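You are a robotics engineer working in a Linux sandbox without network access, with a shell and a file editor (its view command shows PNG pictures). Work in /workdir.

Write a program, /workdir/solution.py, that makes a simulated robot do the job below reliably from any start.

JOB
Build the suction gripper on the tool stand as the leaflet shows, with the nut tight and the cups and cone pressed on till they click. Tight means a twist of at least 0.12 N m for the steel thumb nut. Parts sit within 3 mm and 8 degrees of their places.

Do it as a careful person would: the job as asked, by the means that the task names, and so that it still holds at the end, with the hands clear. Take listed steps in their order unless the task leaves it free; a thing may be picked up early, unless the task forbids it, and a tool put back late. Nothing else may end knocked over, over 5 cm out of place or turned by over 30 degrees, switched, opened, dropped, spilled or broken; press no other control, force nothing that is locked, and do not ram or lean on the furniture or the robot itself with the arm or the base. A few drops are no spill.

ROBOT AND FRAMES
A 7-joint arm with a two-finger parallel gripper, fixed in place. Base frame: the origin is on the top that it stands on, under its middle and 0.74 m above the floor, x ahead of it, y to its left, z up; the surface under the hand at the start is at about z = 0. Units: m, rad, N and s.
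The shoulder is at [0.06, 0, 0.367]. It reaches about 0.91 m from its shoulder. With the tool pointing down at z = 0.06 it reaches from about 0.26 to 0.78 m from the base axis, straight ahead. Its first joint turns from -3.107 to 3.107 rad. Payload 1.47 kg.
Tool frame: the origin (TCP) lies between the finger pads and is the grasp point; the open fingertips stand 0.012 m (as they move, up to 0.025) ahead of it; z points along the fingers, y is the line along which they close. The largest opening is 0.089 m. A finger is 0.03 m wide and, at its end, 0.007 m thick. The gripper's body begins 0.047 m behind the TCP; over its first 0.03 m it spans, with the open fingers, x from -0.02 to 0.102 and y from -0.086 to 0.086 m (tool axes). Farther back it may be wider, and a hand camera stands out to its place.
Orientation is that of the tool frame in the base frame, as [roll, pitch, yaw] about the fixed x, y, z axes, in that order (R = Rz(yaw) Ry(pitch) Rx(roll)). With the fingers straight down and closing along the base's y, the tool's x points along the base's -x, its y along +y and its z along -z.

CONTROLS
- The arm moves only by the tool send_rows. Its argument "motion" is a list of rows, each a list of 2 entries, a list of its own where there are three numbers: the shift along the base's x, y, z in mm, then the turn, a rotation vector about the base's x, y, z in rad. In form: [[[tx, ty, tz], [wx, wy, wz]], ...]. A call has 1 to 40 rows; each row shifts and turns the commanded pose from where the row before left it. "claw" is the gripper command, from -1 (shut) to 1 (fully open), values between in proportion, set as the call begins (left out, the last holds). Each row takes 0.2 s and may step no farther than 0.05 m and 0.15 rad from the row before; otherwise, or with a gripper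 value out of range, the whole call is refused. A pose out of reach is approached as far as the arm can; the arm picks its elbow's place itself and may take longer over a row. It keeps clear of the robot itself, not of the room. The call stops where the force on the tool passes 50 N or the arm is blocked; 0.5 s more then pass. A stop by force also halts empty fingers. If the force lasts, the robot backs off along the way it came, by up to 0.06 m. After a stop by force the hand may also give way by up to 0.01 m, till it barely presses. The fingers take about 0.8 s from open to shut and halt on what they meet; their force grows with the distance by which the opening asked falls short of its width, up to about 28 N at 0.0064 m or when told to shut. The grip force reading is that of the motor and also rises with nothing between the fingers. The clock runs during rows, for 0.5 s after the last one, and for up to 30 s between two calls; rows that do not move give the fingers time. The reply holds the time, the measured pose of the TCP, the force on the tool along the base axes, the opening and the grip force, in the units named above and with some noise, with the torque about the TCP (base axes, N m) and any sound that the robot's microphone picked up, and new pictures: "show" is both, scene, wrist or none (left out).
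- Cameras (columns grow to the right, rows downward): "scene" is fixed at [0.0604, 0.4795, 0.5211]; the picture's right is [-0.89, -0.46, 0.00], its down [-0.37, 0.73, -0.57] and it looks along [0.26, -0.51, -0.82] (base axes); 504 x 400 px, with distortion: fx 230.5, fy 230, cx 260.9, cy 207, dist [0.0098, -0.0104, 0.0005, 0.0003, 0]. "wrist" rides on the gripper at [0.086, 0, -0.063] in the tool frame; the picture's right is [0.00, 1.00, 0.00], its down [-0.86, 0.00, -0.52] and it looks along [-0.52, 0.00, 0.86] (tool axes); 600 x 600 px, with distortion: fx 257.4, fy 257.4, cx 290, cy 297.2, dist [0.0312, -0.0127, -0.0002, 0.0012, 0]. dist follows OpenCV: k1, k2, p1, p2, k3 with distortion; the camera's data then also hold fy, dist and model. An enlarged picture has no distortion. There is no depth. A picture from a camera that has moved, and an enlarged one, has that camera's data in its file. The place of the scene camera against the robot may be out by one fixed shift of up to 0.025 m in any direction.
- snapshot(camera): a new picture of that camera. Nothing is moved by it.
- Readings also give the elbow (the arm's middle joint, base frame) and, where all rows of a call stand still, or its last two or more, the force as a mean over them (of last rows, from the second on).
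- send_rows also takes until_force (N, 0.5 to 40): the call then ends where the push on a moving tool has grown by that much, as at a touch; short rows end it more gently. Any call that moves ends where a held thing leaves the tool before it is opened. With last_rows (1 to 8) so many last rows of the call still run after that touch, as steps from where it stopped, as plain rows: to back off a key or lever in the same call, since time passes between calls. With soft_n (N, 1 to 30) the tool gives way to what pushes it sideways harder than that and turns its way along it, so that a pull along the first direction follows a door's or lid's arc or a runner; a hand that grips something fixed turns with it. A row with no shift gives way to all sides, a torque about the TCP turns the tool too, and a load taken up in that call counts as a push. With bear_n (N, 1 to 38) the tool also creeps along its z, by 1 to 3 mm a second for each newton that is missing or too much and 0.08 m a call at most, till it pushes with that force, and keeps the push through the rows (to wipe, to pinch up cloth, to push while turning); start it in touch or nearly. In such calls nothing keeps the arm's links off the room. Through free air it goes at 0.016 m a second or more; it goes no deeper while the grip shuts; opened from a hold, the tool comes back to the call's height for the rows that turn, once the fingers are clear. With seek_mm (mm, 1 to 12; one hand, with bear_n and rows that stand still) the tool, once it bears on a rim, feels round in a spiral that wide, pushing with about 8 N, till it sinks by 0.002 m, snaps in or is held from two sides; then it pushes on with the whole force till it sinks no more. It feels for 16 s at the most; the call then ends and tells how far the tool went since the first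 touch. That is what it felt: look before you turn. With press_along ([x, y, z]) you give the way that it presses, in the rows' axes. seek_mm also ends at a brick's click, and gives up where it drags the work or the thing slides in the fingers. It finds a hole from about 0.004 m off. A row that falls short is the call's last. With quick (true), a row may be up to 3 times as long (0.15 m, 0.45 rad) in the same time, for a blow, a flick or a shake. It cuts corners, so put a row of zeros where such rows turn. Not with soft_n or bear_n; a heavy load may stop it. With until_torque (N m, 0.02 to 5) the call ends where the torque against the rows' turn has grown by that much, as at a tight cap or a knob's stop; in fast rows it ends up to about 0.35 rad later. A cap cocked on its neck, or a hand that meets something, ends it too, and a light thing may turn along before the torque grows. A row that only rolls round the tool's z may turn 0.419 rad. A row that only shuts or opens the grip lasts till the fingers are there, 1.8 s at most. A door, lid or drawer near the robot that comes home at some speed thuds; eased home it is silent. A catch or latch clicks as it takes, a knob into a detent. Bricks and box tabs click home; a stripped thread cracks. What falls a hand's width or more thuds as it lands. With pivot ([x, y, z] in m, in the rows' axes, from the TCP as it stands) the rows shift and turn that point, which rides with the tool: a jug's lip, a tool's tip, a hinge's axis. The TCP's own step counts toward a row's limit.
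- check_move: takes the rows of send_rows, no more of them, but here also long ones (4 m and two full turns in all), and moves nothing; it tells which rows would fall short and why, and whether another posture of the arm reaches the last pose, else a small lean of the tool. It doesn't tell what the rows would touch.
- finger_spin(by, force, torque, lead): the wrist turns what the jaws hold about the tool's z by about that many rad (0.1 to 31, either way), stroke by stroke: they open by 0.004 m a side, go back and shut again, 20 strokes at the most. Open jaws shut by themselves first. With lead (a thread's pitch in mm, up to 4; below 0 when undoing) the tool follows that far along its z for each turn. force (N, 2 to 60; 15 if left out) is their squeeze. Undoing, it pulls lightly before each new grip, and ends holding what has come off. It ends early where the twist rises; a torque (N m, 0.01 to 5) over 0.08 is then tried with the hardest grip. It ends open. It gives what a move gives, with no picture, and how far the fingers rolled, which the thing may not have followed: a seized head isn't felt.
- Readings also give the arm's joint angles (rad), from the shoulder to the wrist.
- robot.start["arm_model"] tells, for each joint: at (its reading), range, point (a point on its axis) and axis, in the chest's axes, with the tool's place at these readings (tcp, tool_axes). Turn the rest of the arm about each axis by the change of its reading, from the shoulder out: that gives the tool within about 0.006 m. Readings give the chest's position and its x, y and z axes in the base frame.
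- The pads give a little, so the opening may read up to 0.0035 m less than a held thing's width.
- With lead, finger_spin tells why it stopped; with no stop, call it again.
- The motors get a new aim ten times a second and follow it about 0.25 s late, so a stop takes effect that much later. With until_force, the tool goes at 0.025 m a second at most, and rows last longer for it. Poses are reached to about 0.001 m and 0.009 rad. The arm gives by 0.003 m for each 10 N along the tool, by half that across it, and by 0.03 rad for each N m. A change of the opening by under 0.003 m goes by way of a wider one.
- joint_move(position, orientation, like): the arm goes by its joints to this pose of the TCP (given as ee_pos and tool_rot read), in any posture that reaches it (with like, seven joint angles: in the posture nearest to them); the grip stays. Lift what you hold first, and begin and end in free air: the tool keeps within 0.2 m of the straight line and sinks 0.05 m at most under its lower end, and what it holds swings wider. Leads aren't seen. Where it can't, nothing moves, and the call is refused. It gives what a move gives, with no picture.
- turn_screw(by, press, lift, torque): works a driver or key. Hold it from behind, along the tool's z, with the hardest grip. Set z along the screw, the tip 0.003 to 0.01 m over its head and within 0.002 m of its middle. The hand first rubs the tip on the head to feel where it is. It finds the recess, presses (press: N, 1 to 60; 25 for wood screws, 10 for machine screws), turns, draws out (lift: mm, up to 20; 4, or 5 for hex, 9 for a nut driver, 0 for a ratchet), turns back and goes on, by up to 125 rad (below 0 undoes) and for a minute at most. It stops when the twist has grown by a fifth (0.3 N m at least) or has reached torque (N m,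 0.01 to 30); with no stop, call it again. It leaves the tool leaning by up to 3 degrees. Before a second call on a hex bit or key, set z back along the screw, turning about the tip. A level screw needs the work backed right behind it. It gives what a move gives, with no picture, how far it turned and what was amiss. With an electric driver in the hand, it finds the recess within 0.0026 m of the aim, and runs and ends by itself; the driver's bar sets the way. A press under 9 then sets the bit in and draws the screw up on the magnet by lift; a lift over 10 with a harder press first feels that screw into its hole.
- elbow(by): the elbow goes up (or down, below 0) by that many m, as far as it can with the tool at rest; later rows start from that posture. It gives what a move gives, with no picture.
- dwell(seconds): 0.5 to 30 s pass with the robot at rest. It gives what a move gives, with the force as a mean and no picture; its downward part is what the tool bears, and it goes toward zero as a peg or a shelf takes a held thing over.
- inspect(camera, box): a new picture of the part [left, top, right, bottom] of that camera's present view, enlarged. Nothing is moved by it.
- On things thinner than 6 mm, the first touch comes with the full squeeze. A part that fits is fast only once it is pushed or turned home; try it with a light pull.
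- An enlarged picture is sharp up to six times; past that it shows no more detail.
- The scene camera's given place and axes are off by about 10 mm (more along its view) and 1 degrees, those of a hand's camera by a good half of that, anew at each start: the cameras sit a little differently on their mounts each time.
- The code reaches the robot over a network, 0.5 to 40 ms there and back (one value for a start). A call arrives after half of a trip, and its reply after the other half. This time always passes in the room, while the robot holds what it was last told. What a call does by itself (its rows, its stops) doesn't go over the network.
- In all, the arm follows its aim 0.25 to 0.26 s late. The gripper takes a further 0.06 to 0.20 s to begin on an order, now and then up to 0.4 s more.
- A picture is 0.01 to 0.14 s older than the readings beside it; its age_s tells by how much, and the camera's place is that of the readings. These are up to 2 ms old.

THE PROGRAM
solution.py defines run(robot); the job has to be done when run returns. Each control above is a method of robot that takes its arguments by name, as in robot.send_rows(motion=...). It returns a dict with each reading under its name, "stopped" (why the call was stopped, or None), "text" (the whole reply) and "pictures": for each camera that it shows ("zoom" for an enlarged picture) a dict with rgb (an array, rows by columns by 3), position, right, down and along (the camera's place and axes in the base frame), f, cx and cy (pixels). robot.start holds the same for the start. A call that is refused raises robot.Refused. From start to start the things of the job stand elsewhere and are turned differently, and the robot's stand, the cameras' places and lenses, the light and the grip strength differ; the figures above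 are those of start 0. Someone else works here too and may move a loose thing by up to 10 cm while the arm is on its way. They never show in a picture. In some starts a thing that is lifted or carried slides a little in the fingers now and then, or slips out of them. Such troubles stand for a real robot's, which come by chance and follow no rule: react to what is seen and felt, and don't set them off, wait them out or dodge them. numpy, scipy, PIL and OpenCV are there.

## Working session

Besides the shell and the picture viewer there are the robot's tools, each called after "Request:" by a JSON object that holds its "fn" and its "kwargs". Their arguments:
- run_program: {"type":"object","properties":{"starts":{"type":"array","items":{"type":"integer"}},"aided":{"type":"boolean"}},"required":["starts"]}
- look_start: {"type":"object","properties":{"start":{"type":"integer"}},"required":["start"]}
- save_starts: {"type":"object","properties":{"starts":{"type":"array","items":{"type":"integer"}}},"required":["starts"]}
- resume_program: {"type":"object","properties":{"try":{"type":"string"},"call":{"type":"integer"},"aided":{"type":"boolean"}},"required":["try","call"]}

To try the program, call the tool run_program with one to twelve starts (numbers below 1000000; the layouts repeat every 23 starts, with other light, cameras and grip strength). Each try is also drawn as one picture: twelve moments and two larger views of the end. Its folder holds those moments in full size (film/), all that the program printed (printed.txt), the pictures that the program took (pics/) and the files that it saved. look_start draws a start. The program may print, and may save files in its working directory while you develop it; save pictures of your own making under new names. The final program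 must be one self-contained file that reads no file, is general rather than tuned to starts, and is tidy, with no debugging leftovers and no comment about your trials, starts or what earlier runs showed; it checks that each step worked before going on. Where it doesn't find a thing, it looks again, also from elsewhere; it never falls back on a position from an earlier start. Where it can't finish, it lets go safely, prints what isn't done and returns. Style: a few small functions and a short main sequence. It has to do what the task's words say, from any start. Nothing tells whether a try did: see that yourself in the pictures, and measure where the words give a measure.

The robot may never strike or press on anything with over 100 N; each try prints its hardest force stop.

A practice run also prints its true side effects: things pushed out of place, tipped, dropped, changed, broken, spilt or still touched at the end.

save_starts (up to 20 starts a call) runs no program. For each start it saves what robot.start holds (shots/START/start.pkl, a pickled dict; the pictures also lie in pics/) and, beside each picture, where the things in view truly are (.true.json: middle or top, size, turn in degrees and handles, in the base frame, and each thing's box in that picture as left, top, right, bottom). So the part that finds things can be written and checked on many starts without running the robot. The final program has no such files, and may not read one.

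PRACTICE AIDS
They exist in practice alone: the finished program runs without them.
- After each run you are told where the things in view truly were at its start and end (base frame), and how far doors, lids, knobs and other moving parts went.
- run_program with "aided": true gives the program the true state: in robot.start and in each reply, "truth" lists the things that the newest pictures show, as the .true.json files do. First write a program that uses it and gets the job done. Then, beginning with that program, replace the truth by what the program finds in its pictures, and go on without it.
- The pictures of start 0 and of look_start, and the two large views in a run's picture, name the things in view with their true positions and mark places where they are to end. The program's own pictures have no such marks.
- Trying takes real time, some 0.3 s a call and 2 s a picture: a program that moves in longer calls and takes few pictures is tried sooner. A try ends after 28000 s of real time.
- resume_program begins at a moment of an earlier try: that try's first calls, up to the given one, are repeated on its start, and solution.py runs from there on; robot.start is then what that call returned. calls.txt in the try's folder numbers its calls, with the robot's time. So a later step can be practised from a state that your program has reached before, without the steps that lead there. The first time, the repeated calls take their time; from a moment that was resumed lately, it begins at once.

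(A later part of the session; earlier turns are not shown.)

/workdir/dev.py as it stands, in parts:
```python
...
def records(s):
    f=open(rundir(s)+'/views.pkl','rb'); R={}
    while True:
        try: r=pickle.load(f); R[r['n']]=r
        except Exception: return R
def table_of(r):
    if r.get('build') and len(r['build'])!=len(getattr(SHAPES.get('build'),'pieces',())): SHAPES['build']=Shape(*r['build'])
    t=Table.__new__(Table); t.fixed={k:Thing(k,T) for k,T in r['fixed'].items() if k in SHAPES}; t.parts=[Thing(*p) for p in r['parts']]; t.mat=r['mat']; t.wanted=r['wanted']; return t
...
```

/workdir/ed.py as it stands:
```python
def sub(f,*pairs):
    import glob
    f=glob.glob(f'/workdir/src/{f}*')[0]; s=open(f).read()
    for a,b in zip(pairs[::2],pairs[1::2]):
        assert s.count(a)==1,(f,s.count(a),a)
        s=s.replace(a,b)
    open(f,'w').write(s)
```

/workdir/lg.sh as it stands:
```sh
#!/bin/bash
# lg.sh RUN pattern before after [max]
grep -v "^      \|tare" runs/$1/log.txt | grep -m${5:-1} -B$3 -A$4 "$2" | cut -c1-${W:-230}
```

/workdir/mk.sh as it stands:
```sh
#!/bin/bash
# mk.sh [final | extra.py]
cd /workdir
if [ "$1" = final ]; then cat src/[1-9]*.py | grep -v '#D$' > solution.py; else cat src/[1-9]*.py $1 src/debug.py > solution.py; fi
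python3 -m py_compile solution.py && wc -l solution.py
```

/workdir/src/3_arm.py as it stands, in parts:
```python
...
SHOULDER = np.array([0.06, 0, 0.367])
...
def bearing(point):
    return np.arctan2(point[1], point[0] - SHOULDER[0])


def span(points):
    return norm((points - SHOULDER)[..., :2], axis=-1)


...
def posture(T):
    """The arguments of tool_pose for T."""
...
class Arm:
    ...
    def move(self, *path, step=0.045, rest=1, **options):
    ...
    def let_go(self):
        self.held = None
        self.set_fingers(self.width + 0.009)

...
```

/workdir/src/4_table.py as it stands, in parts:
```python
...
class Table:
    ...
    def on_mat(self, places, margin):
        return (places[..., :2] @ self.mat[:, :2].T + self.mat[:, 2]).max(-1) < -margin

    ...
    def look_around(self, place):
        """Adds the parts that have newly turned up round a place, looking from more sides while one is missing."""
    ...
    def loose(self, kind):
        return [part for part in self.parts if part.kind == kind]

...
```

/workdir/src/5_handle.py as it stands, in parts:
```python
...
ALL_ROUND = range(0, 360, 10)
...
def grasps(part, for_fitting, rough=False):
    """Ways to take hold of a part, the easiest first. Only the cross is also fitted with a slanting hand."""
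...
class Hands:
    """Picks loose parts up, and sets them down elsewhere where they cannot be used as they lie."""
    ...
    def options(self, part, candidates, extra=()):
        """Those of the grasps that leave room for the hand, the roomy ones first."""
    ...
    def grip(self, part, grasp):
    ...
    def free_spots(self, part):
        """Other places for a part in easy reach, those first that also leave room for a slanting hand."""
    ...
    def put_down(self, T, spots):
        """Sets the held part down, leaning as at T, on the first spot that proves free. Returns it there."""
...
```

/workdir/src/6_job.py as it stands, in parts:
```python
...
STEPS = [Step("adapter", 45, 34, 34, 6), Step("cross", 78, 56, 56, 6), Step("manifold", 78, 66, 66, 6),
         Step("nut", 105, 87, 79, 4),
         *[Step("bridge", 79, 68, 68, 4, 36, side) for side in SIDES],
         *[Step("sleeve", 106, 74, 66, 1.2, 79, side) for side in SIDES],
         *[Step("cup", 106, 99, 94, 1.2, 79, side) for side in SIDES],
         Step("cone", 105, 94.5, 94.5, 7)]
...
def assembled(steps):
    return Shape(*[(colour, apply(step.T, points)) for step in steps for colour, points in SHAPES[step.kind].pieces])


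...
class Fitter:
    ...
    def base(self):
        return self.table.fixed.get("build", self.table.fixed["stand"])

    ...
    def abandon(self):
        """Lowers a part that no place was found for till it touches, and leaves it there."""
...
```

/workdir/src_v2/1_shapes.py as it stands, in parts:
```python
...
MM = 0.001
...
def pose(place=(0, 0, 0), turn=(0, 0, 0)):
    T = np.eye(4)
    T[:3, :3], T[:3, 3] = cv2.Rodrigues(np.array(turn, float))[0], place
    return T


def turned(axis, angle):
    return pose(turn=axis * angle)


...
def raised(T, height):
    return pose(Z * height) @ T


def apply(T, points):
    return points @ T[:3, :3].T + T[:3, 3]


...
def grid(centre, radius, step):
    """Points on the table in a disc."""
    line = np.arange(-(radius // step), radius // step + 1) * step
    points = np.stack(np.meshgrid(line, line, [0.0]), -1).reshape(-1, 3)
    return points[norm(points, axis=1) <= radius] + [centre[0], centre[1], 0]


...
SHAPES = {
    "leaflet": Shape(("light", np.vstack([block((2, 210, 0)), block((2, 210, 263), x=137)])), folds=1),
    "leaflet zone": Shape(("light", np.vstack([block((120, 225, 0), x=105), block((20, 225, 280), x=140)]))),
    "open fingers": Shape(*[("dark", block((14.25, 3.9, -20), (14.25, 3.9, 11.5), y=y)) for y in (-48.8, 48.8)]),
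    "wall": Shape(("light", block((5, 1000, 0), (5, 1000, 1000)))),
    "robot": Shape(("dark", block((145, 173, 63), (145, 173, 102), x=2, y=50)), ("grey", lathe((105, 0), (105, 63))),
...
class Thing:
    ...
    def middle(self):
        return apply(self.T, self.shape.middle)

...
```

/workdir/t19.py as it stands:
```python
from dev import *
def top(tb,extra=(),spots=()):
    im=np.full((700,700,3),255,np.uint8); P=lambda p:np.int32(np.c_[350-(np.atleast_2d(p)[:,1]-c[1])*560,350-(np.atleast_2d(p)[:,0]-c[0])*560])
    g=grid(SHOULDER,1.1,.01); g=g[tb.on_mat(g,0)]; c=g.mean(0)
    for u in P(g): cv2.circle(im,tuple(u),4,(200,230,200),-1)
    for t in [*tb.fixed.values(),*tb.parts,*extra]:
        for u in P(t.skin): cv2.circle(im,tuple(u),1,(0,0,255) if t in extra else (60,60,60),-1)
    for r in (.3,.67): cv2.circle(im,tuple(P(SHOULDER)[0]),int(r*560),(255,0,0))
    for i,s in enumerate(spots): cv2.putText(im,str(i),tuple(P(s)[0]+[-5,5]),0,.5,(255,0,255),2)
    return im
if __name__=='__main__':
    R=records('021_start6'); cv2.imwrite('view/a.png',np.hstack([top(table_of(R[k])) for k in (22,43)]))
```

View /workdir/view/a.png

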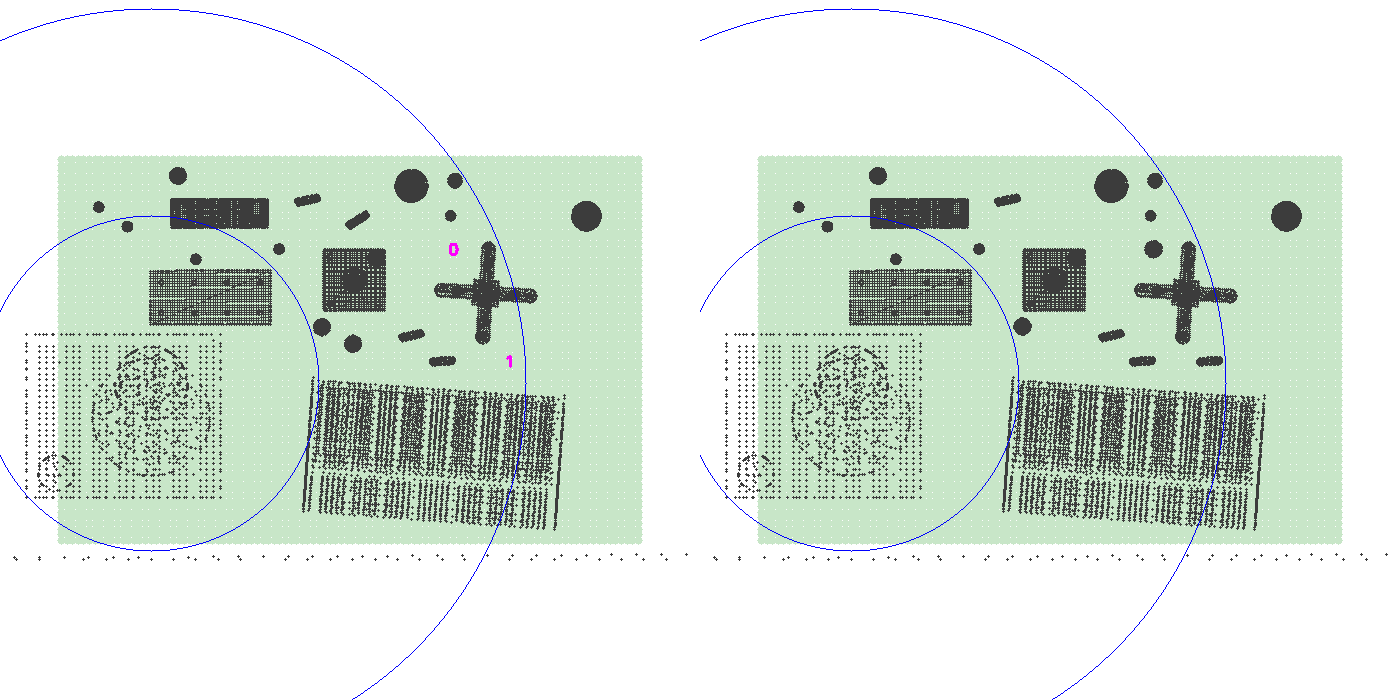

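```bash
cd /workdir && W=200 ./lg.sh 022_start21 "SETBACK" 3 16 1 | grep -v "pic \|  study"; W=200 ./lg.sh 022_start12 "missed" 0 12 | grep -v "pic \|sight\|build"; python3 - <<'E'
from ed import sub
sub('5','''# Width, the directions (degrees) in which the fingers may close, height of the spot gripped, and how far the
# fingertips pass it (mm). The first grip of each kind is the one to fit it with.
GRIPS = {
    "adapter": [(50, ALL_ROUND, 15, 9)],
    "cross": [(62, range(45, 360, 90), 7, 4.5)],
    "manifold": [(56, [a for a in ALL_ROUND if 20 <= a % 90 <= 70], 9, 6), (56, ALL_ROUND, 9, 4), (56, ALL_ROUND, 4, 4)],
    "nut": [(24, ALL_ROUND, 10, 5), (24, ALL_ROUND, 6, 2.5)],
    "bridge": [(12, (90, 270), 21, 6), (12, (90, 270), 16, 4), (42, (0, 180), 20, 4), (42, (0, 180), 16, 4)],
    "sleeve": [(16, ALL_ROUND, 20, 8)],
    "cup": [(27, ALL_ROUND, 23, 11), (26, ALL_ROUND, 17, 4)],
    "cone": [(16, ALL_ROUND, 11.5, 7.5)],
}
''','''

@dataclass
class Grip:
    """A spot to hold a part by (mm), how far the fingertips pass it, and the directions (degrees) of closing."""
    width: float
    height: float
    depth: float
    turns: range = ALL_ROUND
    off_axis: float = 0


# The first grip of each kind is the one to fit it with.
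GRIPS = {
    "adapter": [Grip(50, 15, 9)],
    "cross": [Grip(62, 7, 4.5, range(45, 360, 90)), *[Grip(8, 30, 10, range(0, 360, 90), post) for post in (79, -79)]],
    "manifold": [Grip(56, 9, 6, [a for a in ALL_ROUND if 20 <= a % 90 <= 70]), Grip(56, 9, 4), Grip(56, 4, 4)],
    "nut": [Grip(24, 10, 5), Grip(24, 6, 2.5)],
    "bridge": [Grip(12, 21, 6, (90, 270)), Grip(12, 16, 4, (90, 270)), Grip(42, 20, 4, (0, 180)), Grip(42, 16, 4, (0, 180))],
    "sleeve": [Grip(16, 20, 8)],
    "cup": [Grip(27, 23, 11), Grip(26, 17, 4)],
    "cone": [Grip(16, 11.5, 7.5)],
}
''','''    for width, turns, height, depth in grips:
        for turn in np.radians(turns):
            yield apply(part.T, Z * height * MM), (part.T @ turned(Z, turn))[:3, 0], width * MM, depth
''','''    for grip in grips:
        for turn in np.radians(grip.turns):
            T = part.T @ turned(Z, turn)
            yield apply(T, (Y * grip.off_axis + Z * grip.height) * MM), T[:3, 0], grip.width * MM, grip.depth
''','+ 8 * abs(y[2]) + 8 * rough','+ 8 * abs(y[2]) + 30 * norm((spot - part.middle)[:2]) + 8 * rough',
'arm.width < 0.009 if grasp.rough','arm.width < 0.004 if grasp.rough',
'''        arm.held = Thing(part.kind, pose(-Y * held.middle[1]) @ held.T, part.score)
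''','''        arm.held, arm.held_width = held, arm.width
''','''        held = Thing(part.kind, inv(arm.T) @ part.T, part.score)
''','''        centred = pose(-Y * (inv(arm.T) @ grasp.T)[1, 3])
        held = Thing(part.kind, centred @ inv(arm.T) @ part.T, part.score)
''',
'''        spots = grid(SHOULDER, 0.66, 0.02)
        spots = spots[table.on_mat(spots, 0.07) & (span(spots) > 0.3)]
''','''        spots = grid(SHOULDER, 0.76, 0.015)
        spots = spots[(table.inset(spots) > 0.035) & (span(spots) > 0.21)]
''',
'''        cost += 0.15 * (abs(bearing(spots.T)) - 1.8).clip(0)
        spots = spots[[k for k in np.argsort(cost) if room[k] > 0.045 and from_stand[k] > 0.16 and from_part[k] > 0.04]]
''','''        cost += 2 * np.maximum([0.045 - room, 0.07 - table.inset(spots), 0.16 - from_stand, abs(span(spots) - 0.47) - 0.2,
                                0.08 * (abs(bearing(spots.T)) - 1.8)], 0).sum(0)
        spots = spots[[k for k in np.argsort(cost) if room[k] > 0.032 and from_stand[k] > 0.135 and from_part[k] > 0.04]]
''','self.free_spots(part), 6)','self.free_spots(part), 10)')
sub('4','''    def on_mat(self, places, margin):
        return (places[..., :2] @ self.mat[:, :2].T + self.mat[:, 2]).max(-1) < -margin
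''','''    def inset(self, places):
        """How far inside the mat's edge the places are."""
        return -(places[..., :2] @ self.mat[:, :2].T + self.mat[:, 2]).max(-1)
''','self.on_mat(places, -0.01)','self.inset(places) > -0.02','self.on_mat(p, 0.07)','self.inset(p) > 0.07')
sub('3','''        if self.held and self.width < 0.007:
''','''        if self.held and (self.width < 0.4 * self.held_width or "left the tool" in str(self.reply["stopped"])):
''','self.aim, self.zero, self.clicks = self.T, np.zeros(3), 0','self.aim, self.zero, self.clicks, self.held_width = self.T, np.zeros(3), 0, 0.0')
sub('6','''        SHAPES["finished"] = assembled(STEPS)
        finished = Thing("finished", self.base.T)

        def covered(part):
            distance = norm((part.middle - finished.middle)[:2])
            return part.kind not in ("adapter", "cross") and distance < 0.25 and (
                distance < 0.085 or part.lean > 0.25 or not any(self.hands.options(part, grasps(part, True), [finished])))
''','''        last_steps = {step.kind: k for k, step in enumerate(STEPS) if k > 1}
        SHAPES.update({f"before {kind}": assembled(STEPS[:k]) for kind, k in last_steps.items()})

        def distance(part):
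            return norm((part.middle - self.base.middle)[:2])

        def covered(part):
            build = [Thing(f"before {part.kind}", self.base.T @ turned(Z, turn)) for turn in (-0.04, 0.04)]
            return part.kind in last_steps and distance(part) < 0.25 and (
                distance(part) < 0.085 or part.lean > 0.25 or not any(self.hands.options(part, grasps(part, True), build)))
''','key=lambda part: norm(part.middle - finished.middle)','key=distance',
'that the finished build would keep','that the growing build would keep',
'''        with suppress(Trouble):
            arm.move(pose(-0.05 * arm.aim[:3, 2]) @ arm.aim, step=0.012)
        for _ in range(3):
            with suppress(Trouble):
                if arm.held:
                    part = Thing(arm.held.kind, arm.T @ arm.held.T)
                    self.hands.put_down(part.T, self.hands.free_spots(part))
                if arm.lost is not None:
                    place, arm.lost = arm.lost, None
                    self.table.look_around(place)
''','''        with suppress(Trouble):
            if arm.lost is not None:
                arm.let_go()
            arm.move(pose(-0.05 * arm.aim[:3, 2]) @ arm.aim, step=0.012)
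        for _ in range(3):
            with suppress(Trouble):
                if arm.held:
                    part = Thing(arm.held.kind, arm.T @ arm.held.T)
                    self.hands.put_down(part.T, self.hands.free_spots(part))
        if arm.held:
            self.abandon()
        if arm.lost is not None:
            place, arm.lost = arm.lost, None
            with suppress(Trouble):
                self.table.look_around(place)
''','''        with suppress(Trouble):
            arm.let_go()
            arm.move(raised(arm.aim, 0.08), step=0.012)
''','''        with suppress(Trouble):
            arm.lost = arm.T[:3, 3]
            arm.let_go()
            arm.move(raised(arm.aim, 0.08), step=0.012)
''','''            if self.arm.held:
                break
''','','''    if arm.held:
        fitter.abandon()
''','')
E
sed -i 's/tb.on_mat(g,0)/tb.inset(g)>0/' t19.py; python3 - <<'E'
from t19 import *
R=records('022_start22'); ks=sorted(R); ims=[]
for k in (21,32):
    tb=table_of(R[k]); p=tb.loose('cup')[0]; ims.append(top(tb,spots=list(Hands(None,tb).free_spots(p))))
cv2.imwrite('view/a.png',np.hstack(ims))
R=records('022_start29'); tb=table_of(R[max(R)]); p=tb.loose('cross')[0]; g=next(Hands(None,tb).options(p,grasps(p,True))); print(posture(g.T),g.cost,g.width)
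E
grep -n "" runs/022_start29/calls.txt | sed -n '/ 4[12][0-9]\./p' | head -12; grep -A2 "STEP.*cross" runs/022_start29/log.txt | head -3
```

```text
  grip cup(150.3 -199.7 14.6 y3.2 l0.0 s0.85) cup(150.7 -199.8 14.6 y3.2 l0.0 s0.90) [-1.1463  0.2228  0.0365  0.0052 -0.2617 -0.0198] [0. 0. 1.] [0.0022 0.     0.0221] ([0.339, -0.286, 0.015], 139.0,
   ! send_rows 260.8 [0.168, -0.2985, 0.1323] [ 1.5  0.2 -0.4]  stopped in row 10: the held thing left the tool; the commanded pose is now the measured one
SETBACK the part slipped out of the fingers
   elbow 0.0336843702989456 [-0.974, -0.506, -0.222, 2.529, -0.119, 1.112, 0.106]
  turned up cup(229.8 -293.5 18.8 y-121.8 l74.4 s0.73)
CLEAR [cup(337.5 -285.0 14.4 y2.1 l0.0 s0.72), cup(229.8 -293.5 18.8 y-121.8 l74.4 s0.73)]
     -> [sleeve(329.3 -344.1 13.2 y12.5 l0.0 s0.93), cup(338.8 -286.4 14.6 y1.9 l0.0 s0.79)]
  grip cup(338.8 -286.4 14.6 y1.9 l0.0 s0.79) cup(338.7 -286.1 14.6 y2.0 l0.0 s0.86) [-0.7988  0.3997  0.037  -0.     -0.     -0.0399] [0. 0. 1.] [-0.     -0.      0.0224] ([0.339, -0.286, 0.015], 139
  put down cup(220.0 -620.0 15.0 y-25.6 l0.0 s0.00) [-1.318   0.6404  0.0373 -0.0056 -0.     -0.0002] 0.0004
CLEAR [cup(229.8 -293.5 18.8 y-121.8 l74.4 s0.73)]
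SETBACK the fingers missed the sleeve
STEP Step(kind='sleeve', entry=106, release=74, height=66, push=1.2, radius=79, side=2)
  study [0.5599 0.1198 0.0132] []
     -> []
  turned up sleeve(577.1 179.1 13.0 y7.3 l0.0 s0.81)
  study [0.5771 0.1791 0.013 ] [sleeve(577.8 179.3 13.2 y1.6 l0.0 s0.92), sleeve(577.8 179.3 13.2 y4.3 l0.0 s0.92), cup(539.5 199.6 14.6 y-7.1 l0.0 s0.81), cup(539.5 199.6 14.6 y3.2 l0.0 s0.81), cone(
     -> [sleeve(577.8 179.3 13.2 y1.6 l0.0 s0.92), cup(539.5 199.6 14.6 y-7.1 l0.0 s0.81)]
[-1.4983  0.7336  0.0445  0.0048  0.2618  0.0184] 1.9011916571390657 0.008
255:255 412.2 s send_rows
256:256 413.9 s send_rows
257:257 414.0 s check_move
258:258 416.4 s send_rows
259:259 416.4 s inspect
260:260 416.5 s check_move
261:261 420.5 s send_rows
262:262 420.5 s inspect
263:263 420.7 s check_move
264:264 423.7 s send_rows
265:265 423.7 s inspect
266:266 423.8 s check_move
STEP Step(kind='cross', entry=78, release=56, height=56, push=6, radius=0, side=0)
   [pic 46 t=424 real=434 q=[-1.4, 0.9, 0.1, 1.1, -0.1, 0.9, -0.8]]
   [pic 47 t=428 real=437 q=[-1.3, 0.9, -0.2, 1.1, 0.3, 0.9, 0.7]]
```

View /workdir/view/a.png

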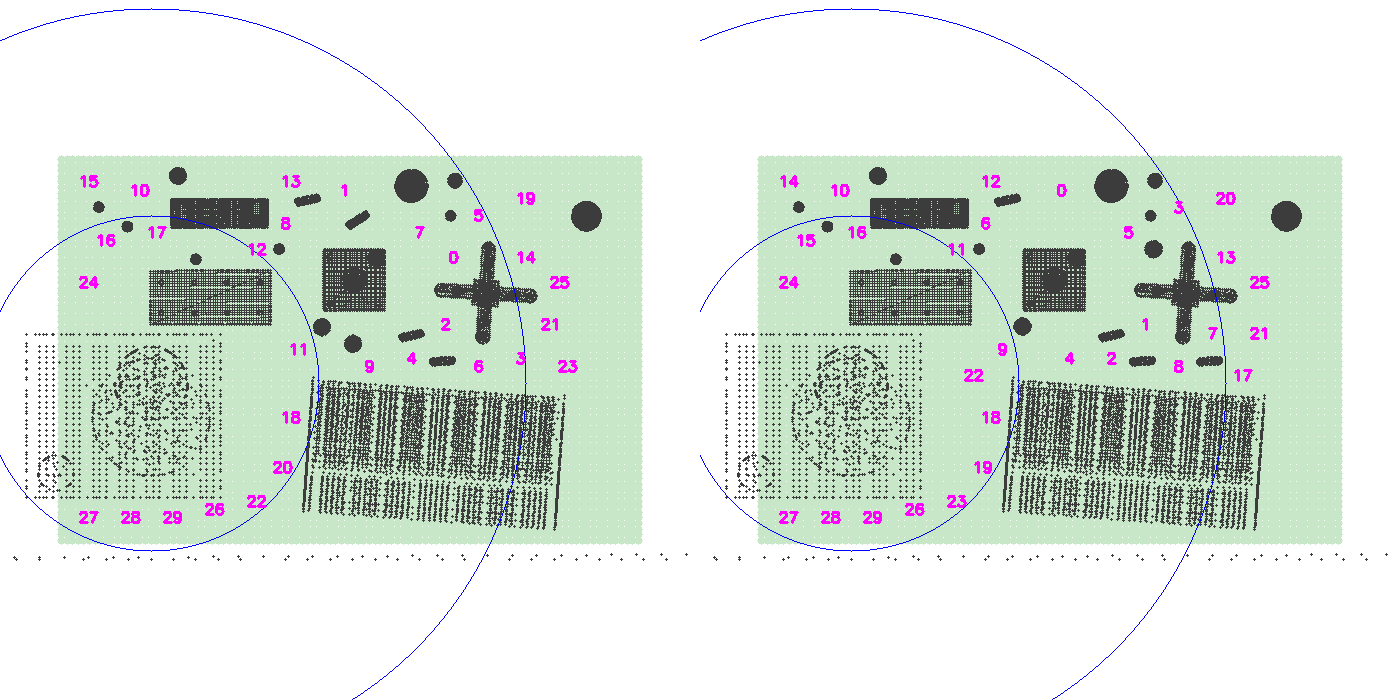

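```bash
cd /workdir && ./mk.sh && wc -l solution.py src/*.py && python3 -c "import solution"
```

```text
1618 solution.py
  1618 solution.py
   235 src/1_shapes.py
   302 src/2_vision.py
   261 src/3_arm.py
   232 src/4_table.py
   289 src/5_handle.py
   271 src/6_job.py
    28 src/debug.py
  3236 total
```

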